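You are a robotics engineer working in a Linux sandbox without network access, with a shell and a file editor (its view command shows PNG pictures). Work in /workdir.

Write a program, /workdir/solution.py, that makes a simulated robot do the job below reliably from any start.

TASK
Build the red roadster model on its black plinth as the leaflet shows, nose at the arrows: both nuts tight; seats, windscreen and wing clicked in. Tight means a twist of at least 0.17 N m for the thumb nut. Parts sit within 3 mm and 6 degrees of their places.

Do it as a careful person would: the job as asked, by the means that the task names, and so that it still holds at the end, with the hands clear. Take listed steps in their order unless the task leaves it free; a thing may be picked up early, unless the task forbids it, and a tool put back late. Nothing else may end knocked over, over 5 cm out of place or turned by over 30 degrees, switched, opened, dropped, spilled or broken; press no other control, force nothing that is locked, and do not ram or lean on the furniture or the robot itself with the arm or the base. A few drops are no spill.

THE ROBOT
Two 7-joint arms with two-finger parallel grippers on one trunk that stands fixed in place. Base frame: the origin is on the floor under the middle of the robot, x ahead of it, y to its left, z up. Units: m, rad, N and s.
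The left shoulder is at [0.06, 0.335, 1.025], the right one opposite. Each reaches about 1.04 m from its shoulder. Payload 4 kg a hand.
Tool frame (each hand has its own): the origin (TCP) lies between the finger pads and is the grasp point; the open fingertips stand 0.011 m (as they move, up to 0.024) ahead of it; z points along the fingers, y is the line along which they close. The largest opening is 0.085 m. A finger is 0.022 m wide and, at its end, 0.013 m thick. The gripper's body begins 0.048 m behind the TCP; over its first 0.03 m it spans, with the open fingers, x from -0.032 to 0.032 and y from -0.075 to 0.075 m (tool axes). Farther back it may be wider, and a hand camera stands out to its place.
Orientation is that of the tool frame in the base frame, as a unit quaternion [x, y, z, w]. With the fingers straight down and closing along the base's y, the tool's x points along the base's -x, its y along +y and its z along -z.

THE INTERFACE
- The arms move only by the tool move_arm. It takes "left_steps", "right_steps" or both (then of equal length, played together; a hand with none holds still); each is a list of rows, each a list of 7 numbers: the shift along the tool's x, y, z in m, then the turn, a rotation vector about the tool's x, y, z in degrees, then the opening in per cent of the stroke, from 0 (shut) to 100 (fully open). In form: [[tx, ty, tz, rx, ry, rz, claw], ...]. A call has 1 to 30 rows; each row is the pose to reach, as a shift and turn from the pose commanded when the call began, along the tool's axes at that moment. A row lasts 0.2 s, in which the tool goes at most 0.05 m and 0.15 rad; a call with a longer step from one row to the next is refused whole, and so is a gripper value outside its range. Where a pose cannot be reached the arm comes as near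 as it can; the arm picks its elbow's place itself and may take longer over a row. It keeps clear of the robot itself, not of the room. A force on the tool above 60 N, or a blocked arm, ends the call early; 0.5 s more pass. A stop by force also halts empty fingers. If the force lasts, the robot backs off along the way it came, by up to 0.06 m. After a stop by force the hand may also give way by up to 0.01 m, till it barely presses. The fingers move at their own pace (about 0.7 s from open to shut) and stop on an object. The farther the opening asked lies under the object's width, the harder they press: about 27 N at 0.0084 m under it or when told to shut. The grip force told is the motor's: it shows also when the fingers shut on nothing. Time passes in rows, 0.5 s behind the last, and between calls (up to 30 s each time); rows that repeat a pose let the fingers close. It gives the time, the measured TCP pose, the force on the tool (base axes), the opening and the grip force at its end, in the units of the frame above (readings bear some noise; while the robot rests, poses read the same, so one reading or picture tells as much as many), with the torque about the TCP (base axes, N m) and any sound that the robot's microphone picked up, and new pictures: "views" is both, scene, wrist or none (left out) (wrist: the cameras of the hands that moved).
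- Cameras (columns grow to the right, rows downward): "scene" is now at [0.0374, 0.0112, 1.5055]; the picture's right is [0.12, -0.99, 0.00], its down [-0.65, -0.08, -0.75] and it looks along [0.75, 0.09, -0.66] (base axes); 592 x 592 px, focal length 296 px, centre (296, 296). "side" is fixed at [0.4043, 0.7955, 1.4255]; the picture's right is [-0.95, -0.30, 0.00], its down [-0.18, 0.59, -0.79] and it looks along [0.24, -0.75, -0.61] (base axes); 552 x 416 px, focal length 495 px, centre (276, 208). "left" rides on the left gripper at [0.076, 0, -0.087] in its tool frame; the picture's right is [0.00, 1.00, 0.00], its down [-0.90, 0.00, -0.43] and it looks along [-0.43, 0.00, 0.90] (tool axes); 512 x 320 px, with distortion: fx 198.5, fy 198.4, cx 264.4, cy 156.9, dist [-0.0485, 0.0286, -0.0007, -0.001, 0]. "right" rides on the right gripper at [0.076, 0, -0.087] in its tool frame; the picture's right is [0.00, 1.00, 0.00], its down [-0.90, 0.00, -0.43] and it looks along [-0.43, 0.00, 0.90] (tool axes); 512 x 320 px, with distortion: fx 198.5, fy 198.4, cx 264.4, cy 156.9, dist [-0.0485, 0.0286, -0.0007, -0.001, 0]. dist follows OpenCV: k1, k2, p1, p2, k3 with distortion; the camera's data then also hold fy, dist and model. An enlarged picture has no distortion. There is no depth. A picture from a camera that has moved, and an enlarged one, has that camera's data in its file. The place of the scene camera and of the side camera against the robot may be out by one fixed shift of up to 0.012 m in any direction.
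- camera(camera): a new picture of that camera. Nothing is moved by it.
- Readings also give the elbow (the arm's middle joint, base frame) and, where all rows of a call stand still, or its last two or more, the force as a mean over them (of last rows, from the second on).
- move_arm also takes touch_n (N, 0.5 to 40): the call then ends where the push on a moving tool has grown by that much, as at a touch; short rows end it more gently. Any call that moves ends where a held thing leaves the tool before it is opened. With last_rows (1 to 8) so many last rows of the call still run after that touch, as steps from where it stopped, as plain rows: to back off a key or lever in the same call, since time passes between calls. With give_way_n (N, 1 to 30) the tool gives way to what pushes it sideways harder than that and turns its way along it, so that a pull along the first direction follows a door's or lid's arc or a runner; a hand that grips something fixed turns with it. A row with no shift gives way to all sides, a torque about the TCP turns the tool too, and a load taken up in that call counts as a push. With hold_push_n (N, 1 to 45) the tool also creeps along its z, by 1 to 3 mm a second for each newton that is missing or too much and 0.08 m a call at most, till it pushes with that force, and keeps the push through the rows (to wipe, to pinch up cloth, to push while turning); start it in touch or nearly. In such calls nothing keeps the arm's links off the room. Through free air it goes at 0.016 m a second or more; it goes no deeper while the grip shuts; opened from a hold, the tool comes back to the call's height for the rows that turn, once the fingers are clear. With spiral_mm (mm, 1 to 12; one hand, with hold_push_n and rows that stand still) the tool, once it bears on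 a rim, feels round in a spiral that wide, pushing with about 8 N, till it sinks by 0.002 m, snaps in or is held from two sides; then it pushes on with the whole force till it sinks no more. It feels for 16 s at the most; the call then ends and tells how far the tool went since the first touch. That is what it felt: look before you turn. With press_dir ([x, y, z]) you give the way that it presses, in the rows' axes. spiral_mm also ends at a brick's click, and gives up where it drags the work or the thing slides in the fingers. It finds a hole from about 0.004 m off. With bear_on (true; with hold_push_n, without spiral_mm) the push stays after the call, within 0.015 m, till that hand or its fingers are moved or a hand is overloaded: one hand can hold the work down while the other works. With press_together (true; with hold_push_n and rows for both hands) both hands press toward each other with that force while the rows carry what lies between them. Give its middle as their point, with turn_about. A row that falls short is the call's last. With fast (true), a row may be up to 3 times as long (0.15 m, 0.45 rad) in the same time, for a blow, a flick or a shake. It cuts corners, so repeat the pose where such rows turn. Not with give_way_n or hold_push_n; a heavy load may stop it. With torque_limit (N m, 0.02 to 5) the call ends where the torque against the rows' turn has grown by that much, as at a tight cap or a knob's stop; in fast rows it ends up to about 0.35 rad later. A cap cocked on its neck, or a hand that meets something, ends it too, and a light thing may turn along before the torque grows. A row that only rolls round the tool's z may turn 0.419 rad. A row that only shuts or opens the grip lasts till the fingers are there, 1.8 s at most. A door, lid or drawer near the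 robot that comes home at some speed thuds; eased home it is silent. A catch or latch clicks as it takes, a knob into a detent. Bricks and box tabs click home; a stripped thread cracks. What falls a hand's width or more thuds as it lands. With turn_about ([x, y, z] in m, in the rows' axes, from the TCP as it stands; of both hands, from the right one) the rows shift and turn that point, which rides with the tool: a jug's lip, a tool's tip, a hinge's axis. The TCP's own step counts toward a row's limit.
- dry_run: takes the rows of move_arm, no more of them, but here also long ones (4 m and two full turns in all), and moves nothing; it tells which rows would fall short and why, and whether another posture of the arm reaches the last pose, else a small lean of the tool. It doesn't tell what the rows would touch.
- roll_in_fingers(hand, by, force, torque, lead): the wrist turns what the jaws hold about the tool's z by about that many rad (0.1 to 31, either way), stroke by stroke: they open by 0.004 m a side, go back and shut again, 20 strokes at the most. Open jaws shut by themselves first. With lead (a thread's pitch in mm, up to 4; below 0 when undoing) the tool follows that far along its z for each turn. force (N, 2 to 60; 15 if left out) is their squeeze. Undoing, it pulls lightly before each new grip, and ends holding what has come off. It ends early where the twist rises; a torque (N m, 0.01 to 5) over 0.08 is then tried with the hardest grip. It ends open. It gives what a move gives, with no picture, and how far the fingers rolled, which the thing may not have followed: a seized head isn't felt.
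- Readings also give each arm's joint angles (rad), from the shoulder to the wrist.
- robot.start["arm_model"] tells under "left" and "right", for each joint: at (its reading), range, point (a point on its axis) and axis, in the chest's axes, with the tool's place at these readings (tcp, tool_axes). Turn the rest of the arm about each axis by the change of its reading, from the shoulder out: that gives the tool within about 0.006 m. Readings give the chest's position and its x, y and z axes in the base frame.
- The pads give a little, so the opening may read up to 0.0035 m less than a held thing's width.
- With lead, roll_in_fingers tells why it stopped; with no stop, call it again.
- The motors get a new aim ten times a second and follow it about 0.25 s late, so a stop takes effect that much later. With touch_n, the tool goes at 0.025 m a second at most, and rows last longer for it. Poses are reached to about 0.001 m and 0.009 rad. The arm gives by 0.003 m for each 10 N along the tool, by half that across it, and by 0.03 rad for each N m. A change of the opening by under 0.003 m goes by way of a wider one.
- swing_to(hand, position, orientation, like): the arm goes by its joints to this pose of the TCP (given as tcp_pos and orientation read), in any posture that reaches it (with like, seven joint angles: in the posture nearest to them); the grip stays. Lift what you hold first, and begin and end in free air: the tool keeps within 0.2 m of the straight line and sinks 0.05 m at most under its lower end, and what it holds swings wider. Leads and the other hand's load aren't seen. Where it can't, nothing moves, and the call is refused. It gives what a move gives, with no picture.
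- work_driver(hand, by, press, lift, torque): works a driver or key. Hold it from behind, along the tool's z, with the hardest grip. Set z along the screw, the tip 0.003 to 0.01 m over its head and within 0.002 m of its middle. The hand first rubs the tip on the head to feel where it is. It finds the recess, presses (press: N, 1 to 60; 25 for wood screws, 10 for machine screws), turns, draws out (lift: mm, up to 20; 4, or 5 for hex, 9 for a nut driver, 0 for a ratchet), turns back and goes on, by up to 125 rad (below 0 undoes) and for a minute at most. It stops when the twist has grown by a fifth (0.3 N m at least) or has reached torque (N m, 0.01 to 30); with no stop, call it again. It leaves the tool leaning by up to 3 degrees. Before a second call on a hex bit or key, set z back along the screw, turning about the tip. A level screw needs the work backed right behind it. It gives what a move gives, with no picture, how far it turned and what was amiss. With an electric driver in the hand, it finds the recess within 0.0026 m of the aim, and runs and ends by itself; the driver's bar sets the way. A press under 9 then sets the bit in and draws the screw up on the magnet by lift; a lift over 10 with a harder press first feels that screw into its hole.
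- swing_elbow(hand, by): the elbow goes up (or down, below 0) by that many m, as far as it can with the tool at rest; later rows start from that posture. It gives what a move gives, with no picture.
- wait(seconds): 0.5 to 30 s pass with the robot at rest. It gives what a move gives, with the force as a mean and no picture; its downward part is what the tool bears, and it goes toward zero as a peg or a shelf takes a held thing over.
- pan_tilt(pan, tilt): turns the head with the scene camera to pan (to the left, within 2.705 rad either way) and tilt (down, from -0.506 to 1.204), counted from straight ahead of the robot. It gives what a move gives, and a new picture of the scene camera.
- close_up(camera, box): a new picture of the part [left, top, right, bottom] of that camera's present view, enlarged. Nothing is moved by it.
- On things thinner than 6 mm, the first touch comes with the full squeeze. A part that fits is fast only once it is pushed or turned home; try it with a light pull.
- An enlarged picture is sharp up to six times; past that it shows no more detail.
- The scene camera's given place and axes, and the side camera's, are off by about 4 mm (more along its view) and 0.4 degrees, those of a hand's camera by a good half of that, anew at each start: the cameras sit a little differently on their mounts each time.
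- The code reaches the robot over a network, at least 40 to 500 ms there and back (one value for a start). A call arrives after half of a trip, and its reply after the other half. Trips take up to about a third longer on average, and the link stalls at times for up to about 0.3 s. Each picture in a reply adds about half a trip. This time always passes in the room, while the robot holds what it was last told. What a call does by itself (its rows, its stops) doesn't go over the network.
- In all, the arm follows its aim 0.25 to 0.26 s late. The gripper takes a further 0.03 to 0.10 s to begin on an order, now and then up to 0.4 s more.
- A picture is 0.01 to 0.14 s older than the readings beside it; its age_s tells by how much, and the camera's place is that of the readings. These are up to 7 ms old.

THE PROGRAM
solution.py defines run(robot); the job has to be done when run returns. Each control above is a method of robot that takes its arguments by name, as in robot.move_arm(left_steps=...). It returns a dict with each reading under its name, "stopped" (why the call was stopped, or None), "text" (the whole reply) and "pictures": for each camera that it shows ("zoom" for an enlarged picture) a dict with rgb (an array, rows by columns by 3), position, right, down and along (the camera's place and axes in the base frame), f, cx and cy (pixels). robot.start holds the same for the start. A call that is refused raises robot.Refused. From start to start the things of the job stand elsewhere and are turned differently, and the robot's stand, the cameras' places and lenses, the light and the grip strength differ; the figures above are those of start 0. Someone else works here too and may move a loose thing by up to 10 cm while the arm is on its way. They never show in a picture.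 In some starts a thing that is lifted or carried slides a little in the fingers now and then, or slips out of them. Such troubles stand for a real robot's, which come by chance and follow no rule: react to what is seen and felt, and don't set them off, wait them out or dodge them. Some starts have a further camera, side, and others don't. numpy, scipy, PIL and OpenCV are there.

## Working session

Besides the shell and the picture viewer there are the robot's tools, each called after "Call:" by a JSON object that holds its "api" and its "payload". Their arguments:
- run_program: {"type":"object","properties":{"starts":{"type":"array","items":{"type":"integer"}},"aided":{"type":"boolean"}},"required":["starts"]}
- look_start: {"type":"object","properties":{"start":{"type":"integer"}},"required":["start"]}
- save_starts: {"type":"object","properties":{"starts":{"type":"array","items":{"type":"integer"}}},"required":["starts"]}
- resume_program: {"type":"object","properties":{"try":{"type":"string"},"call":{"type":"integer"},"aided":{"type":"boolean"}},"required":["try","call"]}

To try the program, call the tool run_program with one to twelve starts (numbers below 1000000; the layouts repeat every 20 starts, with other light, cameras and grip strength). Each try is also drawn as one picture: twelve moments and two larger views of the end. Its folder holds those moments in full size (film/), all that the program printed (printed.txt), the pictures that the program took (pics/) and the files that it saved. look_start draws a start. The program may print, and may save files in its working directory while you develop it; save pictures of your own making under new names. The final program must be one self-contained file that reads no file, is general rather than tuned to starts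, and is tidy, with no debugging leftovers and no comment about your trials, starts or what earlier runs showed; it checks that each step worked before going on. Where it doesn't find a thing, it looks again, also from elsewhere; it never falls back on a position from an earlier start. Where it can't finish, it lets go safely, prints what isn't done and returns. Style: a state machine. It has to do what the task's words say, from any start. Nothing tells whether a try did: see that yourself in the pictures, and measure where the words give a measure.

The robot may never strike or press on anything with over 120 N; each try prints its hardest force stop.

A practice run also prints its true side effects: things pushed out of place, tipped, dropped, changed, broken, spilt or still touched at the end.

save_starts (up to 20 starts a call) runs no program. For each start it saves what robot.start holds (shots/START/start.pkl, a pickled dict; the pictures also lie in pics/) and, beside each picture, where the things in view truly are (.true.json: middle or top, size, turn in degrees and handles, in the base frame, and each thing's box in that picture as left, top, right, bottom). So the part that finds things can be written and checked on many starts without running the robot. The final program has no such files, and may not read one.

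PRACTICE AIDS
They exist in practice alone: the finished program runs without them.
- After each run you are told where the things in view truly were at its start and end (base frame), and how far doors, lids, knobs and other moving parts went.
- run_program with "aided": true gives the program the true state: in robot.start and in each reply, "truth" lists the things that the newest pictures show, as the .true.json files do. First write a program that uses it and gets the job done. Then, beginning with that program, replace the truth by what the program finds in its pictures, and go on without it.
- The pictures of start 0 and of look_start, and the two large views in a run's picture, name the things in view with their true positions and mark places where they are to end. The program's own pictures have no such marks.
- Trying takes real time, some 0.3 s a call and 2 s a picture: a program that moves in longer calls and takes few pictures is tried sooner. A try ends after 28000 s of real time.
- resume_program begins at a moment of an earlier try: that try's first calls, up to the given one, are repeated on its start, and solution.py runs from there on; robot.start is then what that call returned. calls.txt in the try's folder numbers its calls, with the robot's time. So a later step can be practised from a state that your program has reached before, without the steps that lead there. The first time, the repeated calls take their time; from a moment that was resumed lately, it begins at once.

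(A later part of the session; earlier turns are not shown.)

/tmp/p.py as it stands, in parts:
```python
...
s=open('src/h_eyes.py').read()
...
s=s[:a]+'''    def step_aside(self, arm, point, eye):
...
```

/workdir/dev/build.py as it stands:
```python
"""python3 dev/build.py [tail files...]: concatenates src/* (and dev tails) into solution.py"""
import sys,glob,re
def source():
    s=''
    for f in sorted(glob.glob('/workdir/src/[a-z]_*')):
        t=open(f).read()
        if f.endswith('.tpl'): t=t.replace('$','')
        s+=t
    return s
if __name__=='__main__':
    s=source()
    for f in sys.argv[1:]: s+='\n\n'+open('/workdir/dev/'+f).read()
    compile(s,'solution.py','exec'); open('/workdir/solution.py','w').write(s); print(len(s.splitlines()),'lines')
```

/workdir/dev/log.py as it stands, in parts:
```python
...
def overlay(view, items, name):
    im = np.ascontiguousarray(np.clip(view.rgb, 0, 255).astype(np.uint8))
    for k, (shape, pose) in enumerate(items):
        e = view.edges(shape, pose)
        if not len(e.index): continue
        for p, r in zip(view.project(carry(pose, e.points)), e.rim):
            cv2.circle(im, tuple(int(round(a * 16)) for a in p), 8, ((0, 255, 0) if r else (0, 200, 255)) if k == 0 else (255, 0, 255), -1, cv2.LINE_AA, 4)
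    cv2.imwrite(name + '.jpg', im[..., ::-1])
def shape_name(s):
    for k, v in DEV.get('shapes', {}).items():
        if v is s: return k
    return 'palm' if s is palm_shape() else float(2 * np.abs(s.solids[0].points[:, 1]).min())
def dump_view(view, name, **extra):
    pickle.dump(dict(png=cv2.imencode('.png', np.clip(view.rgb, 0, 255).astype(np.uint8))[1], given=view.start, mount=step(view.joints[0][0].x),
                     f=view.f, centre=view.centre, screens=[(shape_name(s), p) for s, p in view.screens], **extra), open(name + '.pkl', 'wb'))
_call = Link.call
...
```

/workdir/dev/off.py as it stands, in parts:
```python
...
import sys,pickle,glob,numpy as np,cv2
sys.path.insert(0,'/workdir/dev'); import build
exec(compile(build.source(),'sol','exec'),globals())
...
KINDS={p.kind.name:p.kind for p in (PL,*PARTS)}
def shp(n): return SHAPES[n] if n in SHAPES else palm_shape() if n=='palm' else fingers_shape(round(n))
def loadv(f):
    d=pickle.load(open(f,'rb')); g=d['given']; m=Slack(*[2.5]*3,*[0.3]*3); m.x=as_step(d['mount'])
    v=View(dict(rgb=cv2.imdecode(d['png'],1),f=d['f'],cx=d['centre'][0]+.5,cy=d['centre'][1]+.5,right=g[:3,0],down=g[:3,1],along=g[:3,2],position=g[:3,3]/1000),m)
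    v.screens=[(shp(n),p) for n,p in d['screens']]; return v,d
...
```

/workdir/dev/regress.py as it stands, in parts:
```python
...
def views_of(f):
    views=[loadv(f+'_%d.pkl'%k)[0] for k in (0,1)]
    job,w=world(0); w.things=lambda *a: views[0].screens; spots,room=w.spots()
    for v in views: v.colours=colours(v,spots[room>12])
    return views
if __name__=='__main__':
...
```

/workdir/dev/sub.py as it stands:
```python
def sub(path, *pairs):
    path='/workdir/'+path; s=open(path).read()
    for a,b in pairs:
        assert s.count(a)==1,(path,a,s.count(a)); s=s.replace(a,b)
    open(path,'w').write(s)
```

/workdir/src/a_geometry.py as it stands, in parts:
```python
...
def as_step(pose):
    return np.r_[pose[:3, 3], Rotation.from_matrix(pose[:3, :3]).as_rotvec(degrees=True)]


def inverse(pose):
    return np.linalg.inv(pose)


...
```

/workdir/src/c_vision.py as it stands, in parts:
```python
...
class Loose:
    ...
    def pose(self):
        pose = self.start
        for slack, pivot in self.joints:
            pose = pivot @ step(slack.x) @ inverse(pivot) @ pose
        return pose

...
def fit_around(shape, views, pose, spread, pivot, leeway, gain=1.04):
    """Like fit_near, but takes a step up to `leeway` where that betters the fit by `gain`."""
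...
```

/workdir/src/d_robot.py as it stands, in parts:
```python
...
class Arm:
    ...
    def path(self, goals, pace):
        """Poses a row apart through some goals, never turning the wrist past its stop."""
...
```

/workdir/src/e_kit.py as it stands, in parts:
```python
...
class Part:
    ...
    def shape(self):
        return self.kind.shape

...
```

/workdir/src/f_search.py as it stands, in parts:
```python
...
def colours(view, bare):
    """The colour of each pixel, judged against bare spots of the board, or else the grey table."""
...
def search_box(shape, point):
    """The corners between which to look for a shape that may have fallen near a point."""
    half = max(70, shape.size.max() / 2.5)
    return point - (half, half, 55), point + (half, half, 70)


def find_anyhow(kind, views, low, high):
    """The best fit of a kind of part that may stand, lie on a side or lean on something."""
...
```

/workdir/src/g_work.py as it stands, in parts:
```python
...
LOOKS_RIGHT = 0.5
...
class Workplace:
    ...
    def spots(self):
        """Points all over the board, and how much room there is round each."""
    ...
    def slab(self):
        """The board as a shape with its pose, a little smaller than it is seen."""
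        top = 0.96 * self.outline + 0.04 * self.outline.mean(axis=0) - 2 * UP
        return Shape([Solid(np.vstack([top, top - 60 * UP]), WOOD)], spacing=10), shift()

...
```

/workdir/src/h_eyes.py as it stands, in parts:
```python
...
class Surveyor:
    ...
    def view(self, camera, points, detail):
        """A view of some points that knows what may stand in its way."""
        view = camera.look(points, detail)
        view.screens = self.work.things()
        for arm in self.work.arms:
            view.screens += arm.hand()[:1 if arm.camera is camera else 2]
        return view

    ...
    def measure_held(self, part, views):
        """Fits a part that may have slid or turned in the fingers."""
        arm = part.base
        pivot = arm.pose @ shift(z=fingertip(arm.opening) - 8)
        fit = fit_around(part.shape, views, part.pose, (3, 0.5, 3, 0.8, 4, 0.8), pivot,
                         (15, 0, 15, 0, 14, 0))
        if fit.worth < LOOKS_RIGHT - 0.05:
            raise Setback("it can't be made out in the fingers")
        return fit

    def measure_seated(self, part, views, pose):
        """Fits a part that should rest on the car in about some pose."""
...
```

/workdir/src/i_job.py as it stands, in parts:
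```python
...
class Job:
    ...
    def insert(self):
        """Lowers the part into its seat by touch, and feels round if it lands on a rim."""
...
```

View /tmp/o.png

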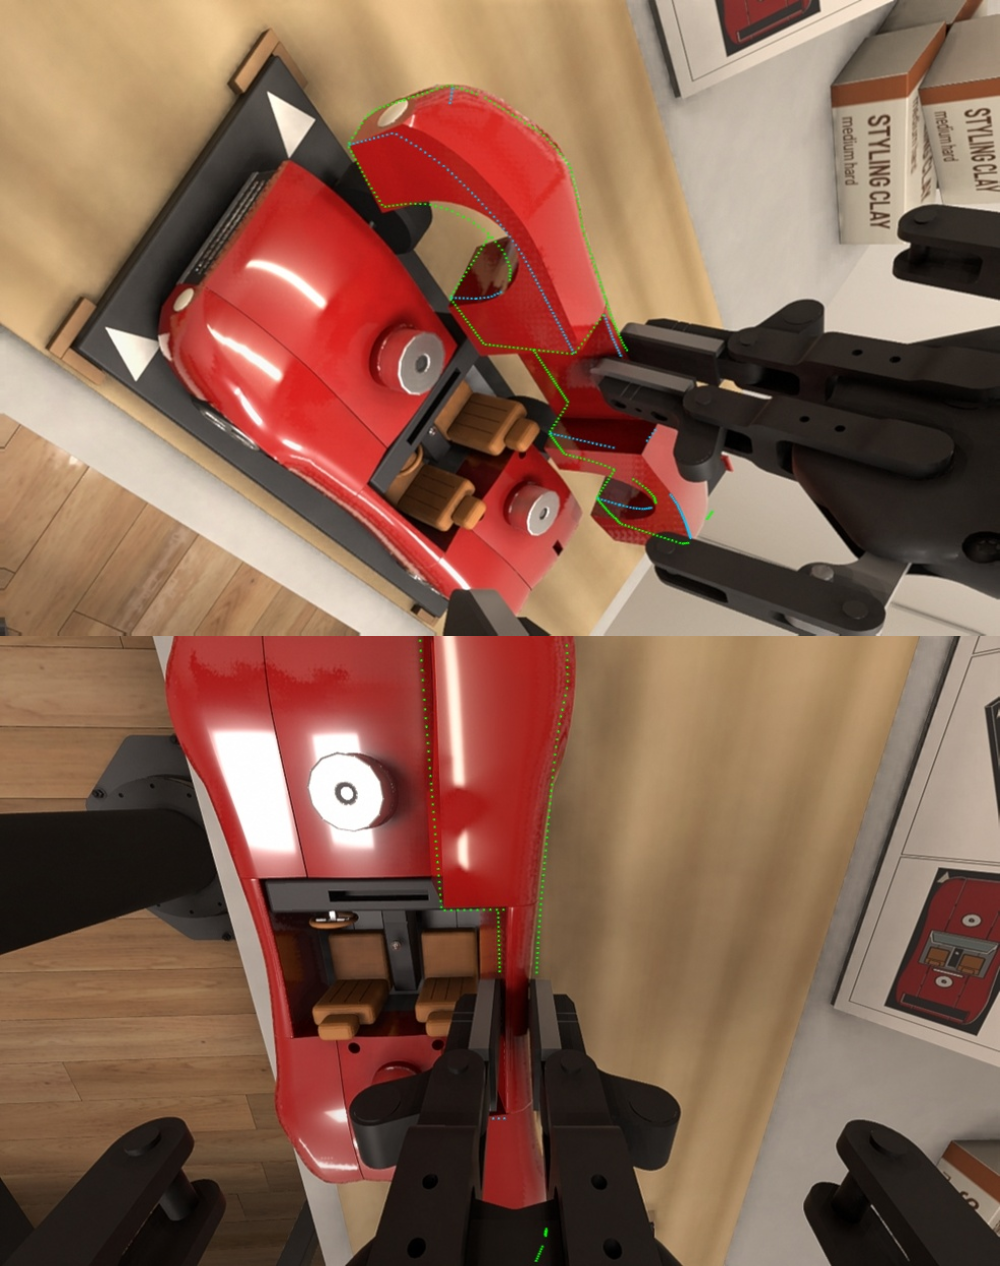

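```bash
cd /workdir; cat > /tmp/t16.py <<'EOF'
import sys; sys.path.insert(0,'/workdir/dev')
from off import *
import time
for f in sorted(glob.glob('runs/018_start203/f11*_right_flank_bring_0.pkl')):
    vs=[loadv(f.replace('_0.pkl','_%d.pkl'%k)) for k in (0,1)]; d=vs[0][1]; views=[v for v,_ in vs]
    if 'leeway' not in d: continue
    sh=shp(d['shape']); pose=d['pose']
    for lee in ((4,3,6,14,3,0),(4,0,5,14,3,3),(4,2,4,14,3,2)):
        t0=time.time(); fit=fit_around(sh,views,pose,(3,1.5,3,4,4,1.5),d['pivot'],lee)
        print(f[-34:],lee,'%.2f'%fit.worth,as_step(inverse(d['pivot'])@fit.pose@inverse(d['prior'])@d['pivot']),'%.1fs'%(time.time()-t0))
EOF
python3 /tmp/t16.py
```

```text
rt203/f115_right_flank_bring_0.pkl (4, 3, 6, 14, 3, 0) 0.72 [-2.07 -3.65 16.02 12.73 -0.73  2.08] 4.5s
rt203/f115_right_flank_bring_0.pkl (4, 0, 5, 14, 3, 3) 0.73 [-2.03 -3.67 15.97 12.72 -0.75  2.08] 3.1s
rt203/f115_right_flank_bring_0.pkl (4, 2, 4, 14, 3, 2) 0.73 [-2.03 -3.67 15.96 12.72 -0.75  2.08] 10.1s
rt203/f116_right_flank_bring_0.pkl (4, 3, 6, 14, 3, 0) 0.69 [-2.67 -3.32 16.26 12.34 -1.19  2.47] 3.4s
rt203/f116_right_flank_bring_0.pkl (4, 0, 5, 14, 3, 3) 0.69 [-2.67 -3.33 16.26 12.34 -1.19  2.48] 2.6s
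rt203/f116_right_flank_bring_0.pkl (4, 2, 4, 14, 3, 2) 0.69 [-2.68 -3.32 16.28 12.35 -1.2   2.49] 10.5s
rt203/f117_right_flank_bring_0.pkl (4, 3, 6, 14, 3, 0) 0.68 [-2.12 -3.24 16.43 12.27 -1.3   2.48] 3.2s
rt203/f117_right_flank_bring_0.pkl (4, 0, 5, 14, 3, 3) 0.68 [-2.13 -3.23 16.45 12.28 -1.34  2.52] 3.0s
rt203/f117_right_flank_bring_0.pkl (4, 2, 4, 14, 3, 2) 0.68 [-2.13 -3.23 16.45 12.29 -1.34  2.52] 8.6s
rt203/f118_right_flank_bring_0.pkl (4, 3, 6, 14, 3, 0) 0.64 [-2.1  -3.34 16.09 12.13 -1.16  2.13] 3.4s
rt203/f118_right_flank_bring_0.pkl (4, 0, 5, 14, 3, 3) 0.73 [-2.32 -3.41 15.97 12.16 -1.44  2.36] 2.5s
rt203/f118_right_flank_bring_0.pkl (4, 2, 4, 14, 3, 2) 0.73 [-2.31 -3.42 15.96 12.16 -1.44  2.36] 9.6s
```

```bash
cd /workdir; python3 - <<'EOF'
import sys; sys.path.insert(0,'/workdir/dev')
from sub import sub
sub('src/h_eyes.py',
('''                         (15, 0, 15, 0, 14, 0))
''','''                         (15, 0, 15, 0, 14, 0))
        if fit.worth < LOOKS_RIGHT:
            askew = fit_around(part.shape, views, fit.pose, (3, 1.5, 3, 4, 4, 1.5), pivot,
                               (4, 0, 5, 14, 3, 3))
            fit = askew if askew.worth > LOOKS_RIGHT + 0.05 else fit
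'''))
sub('dev/regress.py',('''    for v in views: v.colours=colours(v,spots[room>12])
''','''    for v in views: v.colours=colours(v,spots[room>12]); v.screens.append(w.slab())
'''))
sub('dev/log.py',("""    return 'palm' if""","""    if s.size.max() > 500: return 'slab'
    return 'palm' if"""),
("for s, p in view.screens], **extra)","for s, p in view.screens if s.size.max() < 500], **extra)"))
EOF
export OMP_NUM_THREADS=1 OPENBLAS_NUM_THREADS=1; (python3 dev/regress.py 0 2 > /tmp/r0.txt 2>&1 &  python3 dev/regress.py 1 2 > /tmp/r1.txt 2>&1; wait); sort /tmp/r0.txt /tmp/r1.txt | awk '{print $1,$2,$4,$6,$7,$8}' | column -c 200
```

```text
bash: column: command not found
```

```bash
cd /workdir; sort /tmp/r0.txt /tmp/r1.txt | awk '{print $1,$2,$4,$6,$7,$8}' | sed 's/_search//; s/_start//' | paste - - -
```

```text
016100/f109_left_flank 0.69 0.69 0.0 37s 414	016100/f126_left_flank 0.79 0.79 0.0 7s 422	016101/f052_right_seat 0.88 0.88 0.0 3s 414
016101/f110_left_flank 0.71 0.70 0.0 37s 570	016102/f051_right_seat 0.86 0.86 0.0 3s 414	016103/f111_windscreen 0.86 0.86 0.0 2s 570
016103/f113_windscreen 0.87 0.88 0.0 2s 414	016103/f117_windscreen 0.88 0.88 0.0 2s 570	016103/f122_windscreen 0.86 0.86 0.0 2s 414
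016103/f126_windscreen 0.86 0.86 0.0 2s 570	016103/f131_windscreen 0.86 0.86 0.0 2s 414	016103/f135_windscreen 0.85 0.85 0.0 2s 570
016105/f106_left_flank 0.76 0.76 0.0 6s 495	016105/f146_windscreen 0.74 0.74 0.0 5s 570	016106/f006_floor_pan 0.77 0.77 0.0 35s 552
016106/f109_left_flank 0.71 0.71 0.0 6s 570	016107/f105_left_flank 0.71 0.71 0.0 5s 640	016107/f122_left_flank 0.74 0.75 0.0 6s 570
017108/f070_front_nut 0.81 0.81 0.0 2s 640	017109/f012_front_wheel_set 0.75 0.74 0.0 3s 570	017111/f105_windscreen 0.85 0.85 0.0 2s 640
017112/f114_windscreen 0.85 0.85 0.0 2s 570	017112/f128_roll_hoop 0.63 0.63 2.0 112s 640	017114/f020_rear_wheel_set 0.88 0.88 0.0 4s 570
017114/f059_bonnet 0.87 0.87 0.0 7s 640	017115/f055_bonnet 0.83 0.83 0.0 5s 570	017116/f006_floor_pan 0.77 0.77 0.0 31s 640
017116/f067_right_seat 0.86 0.86 0.0 6s 570	017116/f079_right_seat 0.71 0.71 0.0 123s 640	017117/f005_floor_pan 0.77 0.77 0.0 43s 570
017117/f102_right_flank 0.73 0.73 0.0 12s 640	017118/f027_dashboard 0.83 0.82 0.1 3s 570	017119/f105_windscreen 0.83 0.83 0.0 2s 640
018201/f006_floor_pan 0.78 0.78 0.0 39s 570	018202/f005_floor_pan 0.76 0.76 0.0 47s 640	018202/f009_floor_pan 0.69 0.69 0.0 109s 661
018203/f005_floor_pan 0.76 0.76 0.0 46s 684	018203/f024_rear_wheel_set 0.88 0.88 0.0 5s 661	018203/f057_right_seat 0.82 0.82 0.0 19s 684
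018203/f068_bonnet 0.85 0.85 0.0 8s 661	018203/f119_right_flank 0.73 0.73 0.0 7s 684	018203/f136_wing 0.88 0.88 0.0 7s 661
018203/f139_wing 0.87 0.87 0.0 4s 684		
```

```bash
cd /workdir; export OMP_NUM_THREADS=1; cat > /tmp/t17.py <<'EOF'
import sys; sys.path.insert(0,'/workdir/dev')
from regress import *
f,kind,px,py=sys.argv[1],sys.argv[2],float(sys.argv[3]),float(sys.argv[4])
views=views_of(f); k=KINDS[kind]; low,high=search_box(k.shape,np.array([px,py,768.]))
t0=time.time(); b=find_anyhow(k,views,low,high); print(f,b.score,b.count,as_step(b.pose),'%.1fs'%(time.time()-t0),'rss',resource.getrusage(resource.RUSAGE_SELF).ru_maxrss>>10)
ims=[]
for v in views:
    overlay(v,[(k.shape,b.pose)],'/tmp/o%s.png'%kind[0]); im=cv2.imread('/tmp/o%s.png'%kind[0]); ims.append(cv2.resize(im,(int(600*im.shape[1]/im.shape[0]),600),interpolation=cv2.INTER_AREA))
cv2.imwrite('/tmp/o%s.png'%kind[0],np.hstack(ims))
EOF
tail -12 runs/018_start201/log.txt | cut -c1-160; python3 /tmp/t17.py runs/018_start200/f005_floor_pan_search "floor pan" 640 45 & python3 /tmp/t17.py runs/018_start201/f032_dashboard_search dashboard 640 20; wait
```

```text
   .#227 r  [593.1  63.4 890.5] F [-0.2  0.1 -0.4] M [0.03, 0.01, 0.01] open 4.0  J[46, 47, 12, 66, 1, 56, -39]
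    #228 r touch_n=8 [584.4  62.8 924.5] F [ 0.  -0.3  0. ] M [0.0, -0.04, -0.04] open 4.0  
   .#229 r  [579.4  63.6 944.8] F [-0.5 -0.1  0.4] M [0.0, 0.01, -0.01] open 4.0  J[47, 43, 12, 64, 1, 62, -40]
   .#230 r  [579.4  63.7 944.9] F [-0.2  0.2 -0.1] M [0.01, 0.01, 0.0] open 85.1  J[47, 43, 12, 64, 1, 62, -40]
== dashboard -> SEARCH 701s real
 > search #230 462s 701s real
   .#231 r  [ 459.6 -466.8 1027.5] F [-0.3 -0.2  0.2] M [-0.01, -0.01, 0.02] open 85.1  J[-17, 17, 3, 90, -1, 73, 100]
    #232 r position=[0.4586, -0.4654, 1.0248] orientation=[0.766044443118978, 0.6427876096865393, 3.935938943670992e-17, 4.6906693763513654e-17] like=[-0.649, 0
  stock: missing ['dashboard'] changed []
   .#236 l  [547.1  83.1 912. ] F [0.2 0.5 0.9] M [-0.04, 0.05, -0.01] open 85.1  J[28, 30, 1, 94, -2, 41, 2]
   .#243 l  [545.8 183.3 848.1] F [-0.9 -0.6  0. ] M [0.0, -0.01, -0.02] open 85.1  J[-50, 65, -61, 115, -5, 11, 89]
  f032_dashboard_search dashboard 0.33/472 moved [ 3.12 -4.14 -6.95 -1.82 -0.74  1.  ]
runs/018_start200/f005_floor_pan_search 0.6922035037851999 2305 [726.24  43.18 752.7    5.03   4.63  95.37] 127.6s rss 422
runs/018_start201/f032_dashboard_search 0.8183052612869748 796 [610.13  44.32 775.9  -37.75  40.68  82.91] 319.3s rss 337
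```

```bash
cd /workdir; python3 dev/build.py; awk 'length>100 {print FILENAME": "FNR": "length}' solution.py | wc -l; awk 'length>100 {print FNR": "$0}' solution.py; python3 -m pyflakes solution.py 2>&1 | head
```

```text
2409 lines
37
183:         self.centre, self.size = (self.hull.min(0) + self.hull.max(0)) / 2, np.ptp(self.hull, axis=0)
266:     for a, b, into in ((one, other, inverse(other_pose) @ pose), (other, one, inverse(pose) @ other_pose)):
318:                             box(x0 + 1.2, x1 - 1.2, y0 + 1.2, y1 - 1.2, 4, top, GREY).points]), GREY)
370:                   lathe((x, 0, z), 2, [(-2.1, 0.8), (-0.9, 2.1), (0.9, 2.1), (2.1, 0.8)], CHROME, 10)], spacing=1.0)
391:     return Shape(panel(profile, 27.91, 2.16) + [lathe((x, 0, 0), 2, [(15, radius), (top, radius)], RED)],
402:     return Shape(panel(profile, 27.96, 2.26) + [lathe((x, 0, 0), 2, [(15, radius), (top, radius)], RED)],
421:                       (-42, 0, 42.87, 44.6, 59.19), (-20, 0, 40, 41.39, 57.49), (0, 0, 40, 40.61, 56.81),
422:                       (18, 0, 40, 41.05, 57.33), (34, 0, 41.05, 42.77, 58), (66, 0, 42.73, 45.28, 60.09),
432:         points = [(outer - tuck, under), (outer, under + low * height), (outer, under + high * height),
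434:                   (inner + ridge * span, top), (wall, inner_top if wall == inner else top), (wall, under)]
435:         rise = arch_z + np.sqrt(max(arch ** 2 - min((x - a) ** 2 for a in axles), 0)) if arched else 0
439:     runs = [([*stations[:3], axles[0] - arch], inner, False), ([axles[0] + arch, rear], inner, False),
440:             ([rear, *stations[9:12], front], door, False), ([front, 50, axles[1] - arch], inner, False),
450:                             box(1 - half, half - 1, 1 - width, width - 1, z0, z1, DARK).points]), DARK)
514:     return Shape([Solid([(x, side * (pad + y), tip + z) for x in (-half, half) for y, z in corners], DARK)
569:     return {**tiles[0], "rgb": rgb[tuple(nearest)].clip(0), "f": f, "cx": centre[0], "cy": centre[1]}
703:             self.maps[slack] = np.stack([cv2.GaussianBlur(cv2.dilate(sharp, disc), (0, 0), slack / 2)
848:         self.eye, self.mount = inverse(carrier.pose) @ camera_pose(picture), Slack(*np.repeat(doubt, 3))
1100:         approach = unit(np.cross(self.closing, np.cross(self.closing, X if self.closing == Z else Z)))
1128:         solids = [Solid(carry(self.rest, each.points), each.colour, each.radius) for each in self.shape.solids]
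1215:                 [Grip((x, side * 47, top / 2), Z, top) for x, top in ((48, 44), (-52, 46), (25, 42))]
1228:                      [Grip((0, y, 21.4), Z, 43) for y in (0, -30, 30)] + [Grip((0, -20, 12), X, 14)])
1229:     console = Kind("centre console", console_shape(), [Grip((x, 0, 8), Y, 12) for x in (-3, -14, 12)],
1240:     nut = Kind("thumb nut", nut_shape(), [Grip((0, 0, 2), Y, 24.5)], [Grip((8, 0, 5.2), Z, 10.3)], turns=12)
1250:     hoop = Kind("roll hoop", hoop_shape(), [Grip((0, y, z), X, 4.8) for y, z in ((23.5, -14), (17, -5.5))],
1417:         left = spots[(levels + under >= low[2] - pitch / 2) & (levels + under < high[2] + pitch / 2)]
1492:                 fit = fit_near(shape, views, pose, (4, 4, 4, 6, 6, 6), pose @ shift(*shape.centre), reach)
1704:                                             (giver, first.grip.width + 6, taker, second.grip.width)):
1747:         firsts = (grasp for grasp in cheapest(self.spare_grasps(part)) if self.can_pick(part, grasp))
1758:         for aside, swing, roll in itertools.product((170, -170, 0), (0, 30, -30), range(0, 360, 15)):
1788:     return sum(body.score * body.count for body in bodies) / (sum(body.count for body in bodies) + 1)
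1843:                 poses = (arm.vantage(ends[end], yaw, less, 255, yaw) for less in range(tilt, -60, -4))
1868:         camera.mount.x = as_step(inverse(view.start) @ plinth.pose @ inverse(found.pose) @ view.pose)
1892:                 part = next((part for part in missing if part.kind is kind and not part.known), None)
1969:             gaps = (shape.gap(carry(inverse(at), hand)).min() for shape, at in work.other(arm).hand())
2141:         if any(self.eyes.look_for(self.part, place) for place in self.eyes.likely_places(self.part)):
2387:             arm.move(self.over_seat(*part.bias, -2.5), pace=1 if part.depth < 20 else 1.5, touch_n=5)
python3.13: No module named pyflakes
```

```bash
cd /workdir; sed 's/\$//g' src/b_parts.tpl > src/b_parts.py; mkdir -p dev/old; mv src/b_parts.tpl dev/old/; cat src/b_parts.py; sed -n 30,148p src/a_geometry.py; sed -n 278,295p src/a_geometry.py
```

```text
# ---------------------------------------------------------------------------------------------
# The kit
# ---------------------------------------------------------------------------------------------

def plinth_shape():
    length, width, stud, collar, collar_top = 159.59, 71.54, 66.92, 10.85, 6.09
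    shank, thread, top = 2.92, 2.97, 71.19
    base, tip, middle, half = 130.79, 155.27, 58.04, 10.2
    solids = [box(-length, length, -width, width, -12, 0, DARK, 0.8)]
    for x in (-stud, stud):
        solids += [lathe((x, 0, 0), 2, [(0, collar), (collar_top, collar)], DARK),
                   lathe((x, 0, 0), 2, [(collar_top, shank), (56, shank)], CHROME),
                   lathe((x, 0, 0), 2, [(56, thread), (top - 1.5, thread), (top, 1.7)], CHROME)]
    arrows = [Mark([(base, y - half, 0), (tip, y, 0), (base, y + half, 0), (base, y - half, 0)])
              for y in (-middle, middle)]
    return Shape(solids, arrows, spacing=2.0)


def pin(x, y, z0, z1, radius):
    return lathe((x, y, 0), 2, [(z0, radius), (z1 - 1.5, radius), (z1, radius - 1.3)], CHROME, 12)


def rib(x0, x1, y0, y1, top):
    return Solid(np.vstack([box(x0, x1, y0, y1, 4, top - 1.2, GREY).points,
                            box(x0 + 1.2, x1 - 1.2, y0 + 1.2, y1 - 1.2, 4, top, GREY).points]), GREY)


def pan_shape():
    strip, sill, block, nose, deck, seat = 27.87, 53.8, 21.77, 27.34, 24.94, 24
    fork_in, fork_out, fork_top, hole = 22.42, 27.42, 23.09, 3.43
    solids = [box(-142.94, 142.77, -strip, strip, 0, 4, GREY, 0.4),
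              box(-60.14, 61.52, -sill, sill, 0, 4, GREY, 0.4),
              box(34.66, 78.39, -block, block, 4, deck, GREY, 0.8),
              box(-76.12, -42.29, -block, block, 4, deck, GREY, 0.8),
              box(115.47, 142.19, -nose, nose, 4, deck, DARK, 0.8),
              box(-142.83, -102.15, -nose, nose, 4, deck, DARK, 0.8),
              pin(121.43, 0, deck, 31, 3), pin(-108.25, 0, deck, 31, 3),
              rib(-22.29, 6.92, -2.2, 2.2, 10.98)]
    for side in (1, -1):
        solids += [pin(49.55, side * 43.88, 4, 13.26, 3), pin(-51.2, side * 43.88, 4, 13.28, 3),
                   pin(26.59, side * 31.91, 4, 12.36, 2.4),
                   rib(-25.25, -9.33, side * seat - 4.2, side * seat + 4.2, 10.01)]
        for axle in (91.41, -88.11):
            y0, y1 = side * fork_in, side * fork_out
            solids += [box(axle - 7.6, axle + 7.6, y0, y1, 4, 13.65, GREY)]
            solids += [Solid([(axle + way * dx, y, z) for y in (y0, y1) for dx, z in
                              ((2.7, 12), (2.7, fork_top - 4), (5, fork_top), (7.6, fork_top),
                               (7.6, 12))], GREY) for way in (1, -1)]
    return Shape(solids, [Mark(circle((x, 0, deck), hole)) for x in (66.49, -67.2)], spacing=2.0)


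def wheels_shape():
    inner, outer, tyre, bevel, sleeve, grip = 46.95, 61.91, 21.93, 2.01, 21.63, 5.92
    solids = [lathe((0, 0, 0), 1, [(-inner, 2.3), (inner, 2.3)], CHROME, 16),
              lathe((0, 0, 0), 1, [(-sleeve, grip - 2), (3 - sleeve, grip), (sleeve - 3, grip),
                                   (sleeve, grip - 2)], DARK, 16)]
    for side in (1, -1):
        rings = [(inner, tyre - bevel), (inner + 2, tyre), (outer - 2, tyre), (outer, tyre - bevel)]
        solids.append(lathe((0, 0, 0), 1, [(side * y, r) for y, r in rings], DARK, 40))
    return Shape(solids)


def dashboard_shape():
    half, width, top, slot, gap = 6.88, 45.21, 42.87, 20.35, 2.28
    x, y, z = -13, 23.97, 32.96
    solids = [box(-half, half, -width, width, 0, top, DARK, 1.2)]
    solids += tube(circle((x, y, z), 9.19, 0, 12), 1.3, ORANGE)
    return Shape(solids, [outline(-gap, gap, -slot, slot, top),
                          Mark(circle((-half, 0, 35.64), 3.2, 0, 12), (-1, 0, 0))])


def console_shape():
    half, width, high = 24.84, 5.87, 20.69
    profile = [(-half, 0), (half, 0), (half, high), (15.59, high), (-half, 14.86)]
    x, z = 4.5, 23
    return Shape([Solid([(x, y, z) for x, z in profile for y in (-width, width)], DARK),
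                  lathe((x, 0, z), 2, [(-2.1, 0.8), (-0.9, 2.1), (0.9, 2.1), (2.1, 0.8)], CHROME, 10)], spacing=1.0)


def seat_shape():
    width, back, head = 14.41, 14.32, 7.84
    return Shape([box(-16.2, 18.58, -width, width, 0, 10.57, ORANGE, 1.8),
                  box(-17.12, -6.25, -back, back, 8, 41.38, ORANGE, 2.5),
                  box(-18.07, -9.33, -head, head, 39, 52.42, ORANGE, 2.3)], spacing=1.0)


def panel(profile, width, crown):
    """A curved body panel from (x, height of its sides)."""
    return loft([[(x, -width, 0), (x, width, 0)]
                 + [(x, k * width, z + crown * (1 - k * k)) for k in (-1, -0.5, 0, 0.5, 1)]
                 for x, z in profile], RED)


def bonnet_shape():
    profile = [(-58.43, 20.12), (-25, 22.09), (0, 23.2), (12, 21.43), (24, 20.47), (35, 15.26),
               (45, 9.17), (51.79, 3.83)]
    x, radius, top = -26, 12.92, 29.68
    return Shape(panel(profile, 27.91, 2.16) + [lathe((x, 0, 0), 2, [(15, radius), (top, radius)], RED)],
                 [Mark(circle((x, 0, top), 3.41))])


def deck_shape():
    profile = [(-51.18, 16.04), (-47, 20.1), (-42, 22.55), (-25, 25.13), (0, 26.87), (12, 26.81),
               (30, 24.44), (52.52, 21.91)]
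    x, radius, top = 26.57, 12.79, 29.77
    hoop_x, hoop_y, hoop_z, hoop_r, slot = 46.52, 19.96, 23.62, 2.88, 2.82
    marks = [Mark(circle((x, 0, top), 3.4)), outline(-41.56, -24.97, -slot, slot, 24.98, 27.3)]
    marks += [Mark(circle((hoop_x, y, hoop_z), hoop_r, n=16)) for y in (-hoop_y, hoop_y)]
    return Shape(panel(profile, 27.96, 2.26) + [lathe((x, 0, 0), 2, [(15, radius), (top, radius)], RED)],
                 marks)


def nut_shape():
    radius, top = 12.04, 10.33
    return Shape([lathe((0, 0, 0), 2, [(0, radius), (top, radius)], GREY, 32)],
                 [Mark(circle((0, 0, top), 3.4))], spacing=1.0)


def flank_shape(side):
    """side is 1 for the left flank and -1 for the right one."""
    inner, door, rear, front, arch, arch_z = 27.5, 45.97, -42.21, 33.3, 25.56, 12.09
    axles = (-89.14, 90.68)
    # x, underside, inner top, top, outermost y
    table = np.array([(-146.07, 3.73, 37.11, 38.36, 45.28), (-141, 3.29, 41.77, 43.05, 52.45),
                      (-133, 1.4, 44.39, 46.34, 56.98), (-115, 0, 46.31, 48.89, 61.2),
                      (-100, 0, 47.45, 53.5, 61.27), (-89, 0, 47.77, 52.33, 64.57),
                      (-75, 0, 46.87, 53.66, 60.81), (-63, 0, 45.01, 47.09, 61.09),
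                      (-42, 0, 42.87, 44.6, 59.19), (-20, 0, 40, 41.39, 57.49), (0, 0, 40, 40.61, 56.81),
                      (18, 0, 40, 41.05, 57.33), (34, 0, 41.05, 42.77, 58), (66, 0, 42.73, 45.28, 60.09),
                      (80, 0, 43.58, 48.57, 60.93), (91, 0, 43.85, 48.69, 63.36),
                      (104, 0, 42.49, 45.66, 62.92), (117, 0, 39.24, 40.53, 59.49),
                      (128, 1.02, 35.55, 36.78, 56.11), (137, 2.82, 30.41, 32.25, 51.61),
                      (143.74, 4.03, 25.2, 24.98, 41.05)])
    tuck, low, high, ridge, shoulder_y, shoulder_z = 1.88, 0.18, 0.79, 0.62, 0.95, 0.86

    def section(x, wall, arched):
        under, inner_top, top, outer = (np.interp(x, table[:, 0], column) for column in table.T[1:])
        span, height = outer - inner, top - under
        points = [(outer - tuck, under), (outer, under + low * height), (outer, under + high * height),
                  (inner + shoulder_y * span, under + shoulder_z * height),
                  (inner + ridge * span, top), (wall, inner_top if wall == inner else top), (wall, under)]
        rise = arch_z + np.sqrt(max(arch ** 2 - min((x - a) ** 2 for a in axles), 0)) if arched else 0
        return [(x, side * y, max(z, rise)) for y, z in points]

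    stations = table[:, 0]
    runs = [([*stations[:3], axles[0] - arch], inner, False), ([axles[0] + arch, rear], inner, False),
            ([rear, *stations[9:12], front], door, False), ([front, 50, axles[1] - arch], inner, False),
            ([axles[1] + arch, *stations[-3:]], inner, False)]
    runs += [(a - arch * np.cos(np.linspace(0, np.pi, 11)), inner, True) for a in axles]
    return Shape([solid for xs, wall, arched in runs
                  for solid in loft([section(x, wall, arched) for x in xs], RED)], spacing=2.0)


def tab(half, width, z0, z1):
    """A flat peg, bevelled at its lower end."""
    return Solid(np.vstack([box(-half, half, -width, width, z0 + 1, z1, DARK).points,
                            box(1 - half, half - 1, 1 - width, width - 1, z0, z1, DARK).points]), DARK)


def windscreen_shape():
    """The origin is under the sill, above the middle of the tab."""
    back, front, width = -4.42, 3.64, 44.59
    (x0, y0, z0), (x1, y1, z1) = (-0.29, 43.8, 3.09), (-17.34, 37.84, 25.84)
    corners = np.array([(x0, y0, z0), (x1, y1, z1), (x1, -y1, z1), (x0, -y0, z0)])
    glass = Solid(np.vstack([corners - (0.5, 0, 0), corners + (0.5, 0, 0)]), DARK)
    inside = corners - (0, 1.15, 0) * np.sign(corners) - np.outer((0, 1, 1, 0), (-0.66, 0, 0.88))
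    faces = np.array([(0.8, 0, 0.6), (-0.8, 0, -0.6)])
    return Shape([box(back, front, -width, width, 0, 2.77, DARK, 0.3), glass,
                  *tube(corners, 1.1, DARK), tab(1.93, 19.85, -9.95, 0)],
                 [Mark(inside + 0.7 * face, face) for face in faces])


def wing_shape():
    """The origin is on the top of the blade."""
    chord, span, plate, outer = 10.84, 48.29, 12.73, 50.13
    solids = [box(-chord, chord, -span, span, -4.01, 0, DARK, 1.7), tab(7.84, 2.48, -29.09, -3)]
    solids += [box(-plate, plate, side * (outer - 2.2), side * outer, -8.24, 3.7, RED, 0.9)
               for side in (1, -1)]
    return Shape(solids)


def hoop_shape():
    """The origin is in the middle of the top bar."""
    half, bend = 20.05, 8.35
    quarter = [(half - bend * (1 - np.sin(a)), -bend * (1 - np.cos(a)))
               for a in np.linspace(0, np.pi / 2, 5)] + [(half, -35.2)]
    path = [(0, -y, z) for y, z in quarter[::-1]] + [(0, y, z) for y, z in quarter]
    return Shape(tube(path, 2.35, CHROME), spacing=1.0)


def hoop_stand_shape():
    half, width, top, hole = 7.86, 29.95, 12.18, 20.12
    return Shape([box(-half, half, -width, width, 0, top, BROWN, 0.5)],
                 [Mark(circle((0, y, top), 2.9, n=16)) for y in (-hole, hole)])


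def windscreen_stand_shape():
    half, width, top = 10.78, 21.99, 9.75
    return Shape([box(-half, half, -width, width, 0, top, BROWN, 0.5)])


def wing_stand_shape():
    half, width, top = 15.01, 11.95, 12.39
    return Shape([box(-half, half, -width, width, 0, top, BROWN, 0.5)])


def fingertip(opening):
    """How far the fingers' ends stand ahead of the TCP."""
    return np.sqrt(57.5 ** 2 - (opening / 2 - 5.5) ** 2) - 33


@functools.cache
def fingers_shape(opening):
    """The two fingers with their links, in the tool frame."""
    pad, tip = opening / 2, fingertip(opening)
    lug = -0.31 * opening - tip
    links = [(11, [(0, 0), (11, 0), (14, -20), (14, -38), (0, -38)]),
             (8, [(7, -36), (32, -42), (32, -57), (5, -50)]),
             (8, [(28, lug), (38.5, lug), (38.5, -80), (28, -80)]),
             (20, [(1, -42), (13, -38), (25, -57), (62 - pad, -80 - tip), (7 - pad, -80 - tip)])]
    return Shape([Solid([(x, side * (pad + y), tip + z) for x in (-half, half) for y, z in corners], DARK)
                  for side in (1, -1) for half, corners in links], spacing=2.5)


@functools.cache
def palm_shape():
    """The gripper's body with its camera and the wrist, in the tool frame."""
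    return Shape([box(-38, 38, -42, 42, -150, -62, DARK), box(-20, 20, -65, 65, -110, -72, DARK),
                  box(30, 100, -16, 16, -125, -78, DARK), box(-58, -30, -20, 20, -145, -98, DARK),
                  box(30, 78, -50, 50, -195, -145, GREY),
                  lathe((0, 0, 0), 2, [(-350, 50), (-150, 50)], GREY, 8)], spacing=6.0)
def unit(v):
    v = np.asarray(v, float)
    return v / np.maximum(np.linalg.norm(v, axis=-1, keepdims=True), 1e-12)


def frame(axes, origin):
    pose = np.eye(4)
    pose[:3, :3], pose[:3, 3] = axes, origin
    return pose


def shift(x=0.0, y=0.0, z=0.0):
    return frame(np.eye(3), (x, y, z))


def turn(x=0.0, y=0.0, z=0.0):
    """The turn by a rotation vector."""
    return frame(cv2.Rodrigues(np.radians([x, y, z]))[0], (0, 0, 0))


def step(six):
    """The pose that shifts by six[:3] and turns by the rotation vector six[3:]."""
    return shift(*six[:3]) @ turn(*six[3:])


def as_step(pose):
    return np.r_[pose[:3, 3], Rotation.from_matrix(pose[:3, :3]).as_rotvec(degrees=True)]


def inverse(pose):
    return np.linalg.inv(pose)


def carry(pose, points):
    return np.asarray(points, float) @ pose[:3, :3].T + pose[:3, 3]


def apart(a, b, at=(0, 0, 0)):
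    """How far two poses of a thing differ: mm at its point `at`, and degrees."""
    return (float(np.linalg.norm(carry(a, at) - carry(b, at))),
            float(np.linalg.norm(as_step(inverse(a) @ b)[3:])))


def heading(v):
    return float(np.degrees(np.arctan2(v[1], v[0])))


# ---------------------------------------------------------------------------------------------
# Shapes
# ---------------------------------------------------------------------------------------------

RED, DARK, GREY, ORANGE, BROWN, CHROME, WOOD = range(7)


class Solid:
    """A convex body: the hull of some points, grown all round by a radius."""

    def __init__(self, points, colour, radius=0.0):
        self.points, self.colour, self.radius = np.array(points, float), colour, radius

    def hull(self):
        """The bounding planes, and the edges as (corner, corner, normal, normal)."""
        hull = ConvexHull(self.points)
        normals, edges = hull.equations[:, :3], []
        for face, (corners, neighbours) in enumerate(zip(hull.simplices, hull.neighbors)):
            for k, other in enumerate(neighbours):
                if face < other and normals[face] @ normals[other] < 0.99999:
                    edges.append((corners[k - 1], corners[k - 2], normals[face], normals[other]))
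        keep = np.unique(hull.equations.round(4), axis=0, return_index=True)[1]
        return hull.equations[keep] - [0, 0, 0, self.radius], edges


class Mark:
    """A line drawn on a surface, or the rim of a hole in it."""

    def __init__(self, points, normal=UP):
        self.points, self.normal = np.array(points, float), np.array(normal, float)


def box(x0, x1, y0, y1, z0, z1, colour, radius=0.0):
    spans = [(min(a, b) + radius, max(a, b) - radius) for a, b in ((x0, x1), (y0, y1), (z0, z1))]
    return Solid(list(itertools.product(*spans)), colour, radius)


def circle(centre, radius, axis=2, n=24):
    angles = np.linspace(0, 2 * np.pi, n + 1)
    points = np.tile(np.array(centre, float), (n + 1, 1))
    points[:, axis - 2] += radius * np.cos(angles)
    points[:, axis - 1] += radius * np.sin(angles)
    return points


def lathe(centre, axis, rings, colour, n=24):
    """A turned body; rings are (place along the axis, radius)."""
    return Solid(np.vstack([circle(centre + at * np.eye(3)[axis], radius, axis, n)[1:]
                            for at, radius in rings]), colour)


def loft(sections, colour):
    return [Solid(np.vstack(pair), colour) for pair in zip(sections, sections[1:])]


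def tube(path, radius, colour):
    """A round rod, bent in one plane."""
    path = np.array(path, float)
    legs = unit(np.diff(path, axis=0))
    normal = unit(np.cross(legs[0], legs[1]))
    before, after = np.vstack([legs[:1], legs]), np.vstack([legs, legs[-1:]])
    mitres = np.cross(normal, before + after) / (1 + (before * after).sum(1, keepdims=True))
    ring = circle((0, 0, 0), radius, n=14)[1:]
    return loft([at + ring[:, :1] * normal + ring[:, 1:2] * mitre
                 for at, mitre in zip(path, mitres)], colour)


def outline(x0, x1, y0, y1, z0, z1=None):
    z1 = z0 if z1 is None else z1
    return Mark([(x0, y0, z0), (x1, y0, z1), (x1, y1, z1), (x0, y1, z0), (x0, y0, z0)])


    return gap < -error or shared > error / 12


@dataclass
class Edges:
    index: np.ndarray
    points: np.ndarray
    tangent: np.ndarray
    outward: np.ndarray
    rim: np.ndarray
    weight: np.ndarray

    def pick(self, which):
        return Edges(*(values[which] for values in vars(self).values()))
```

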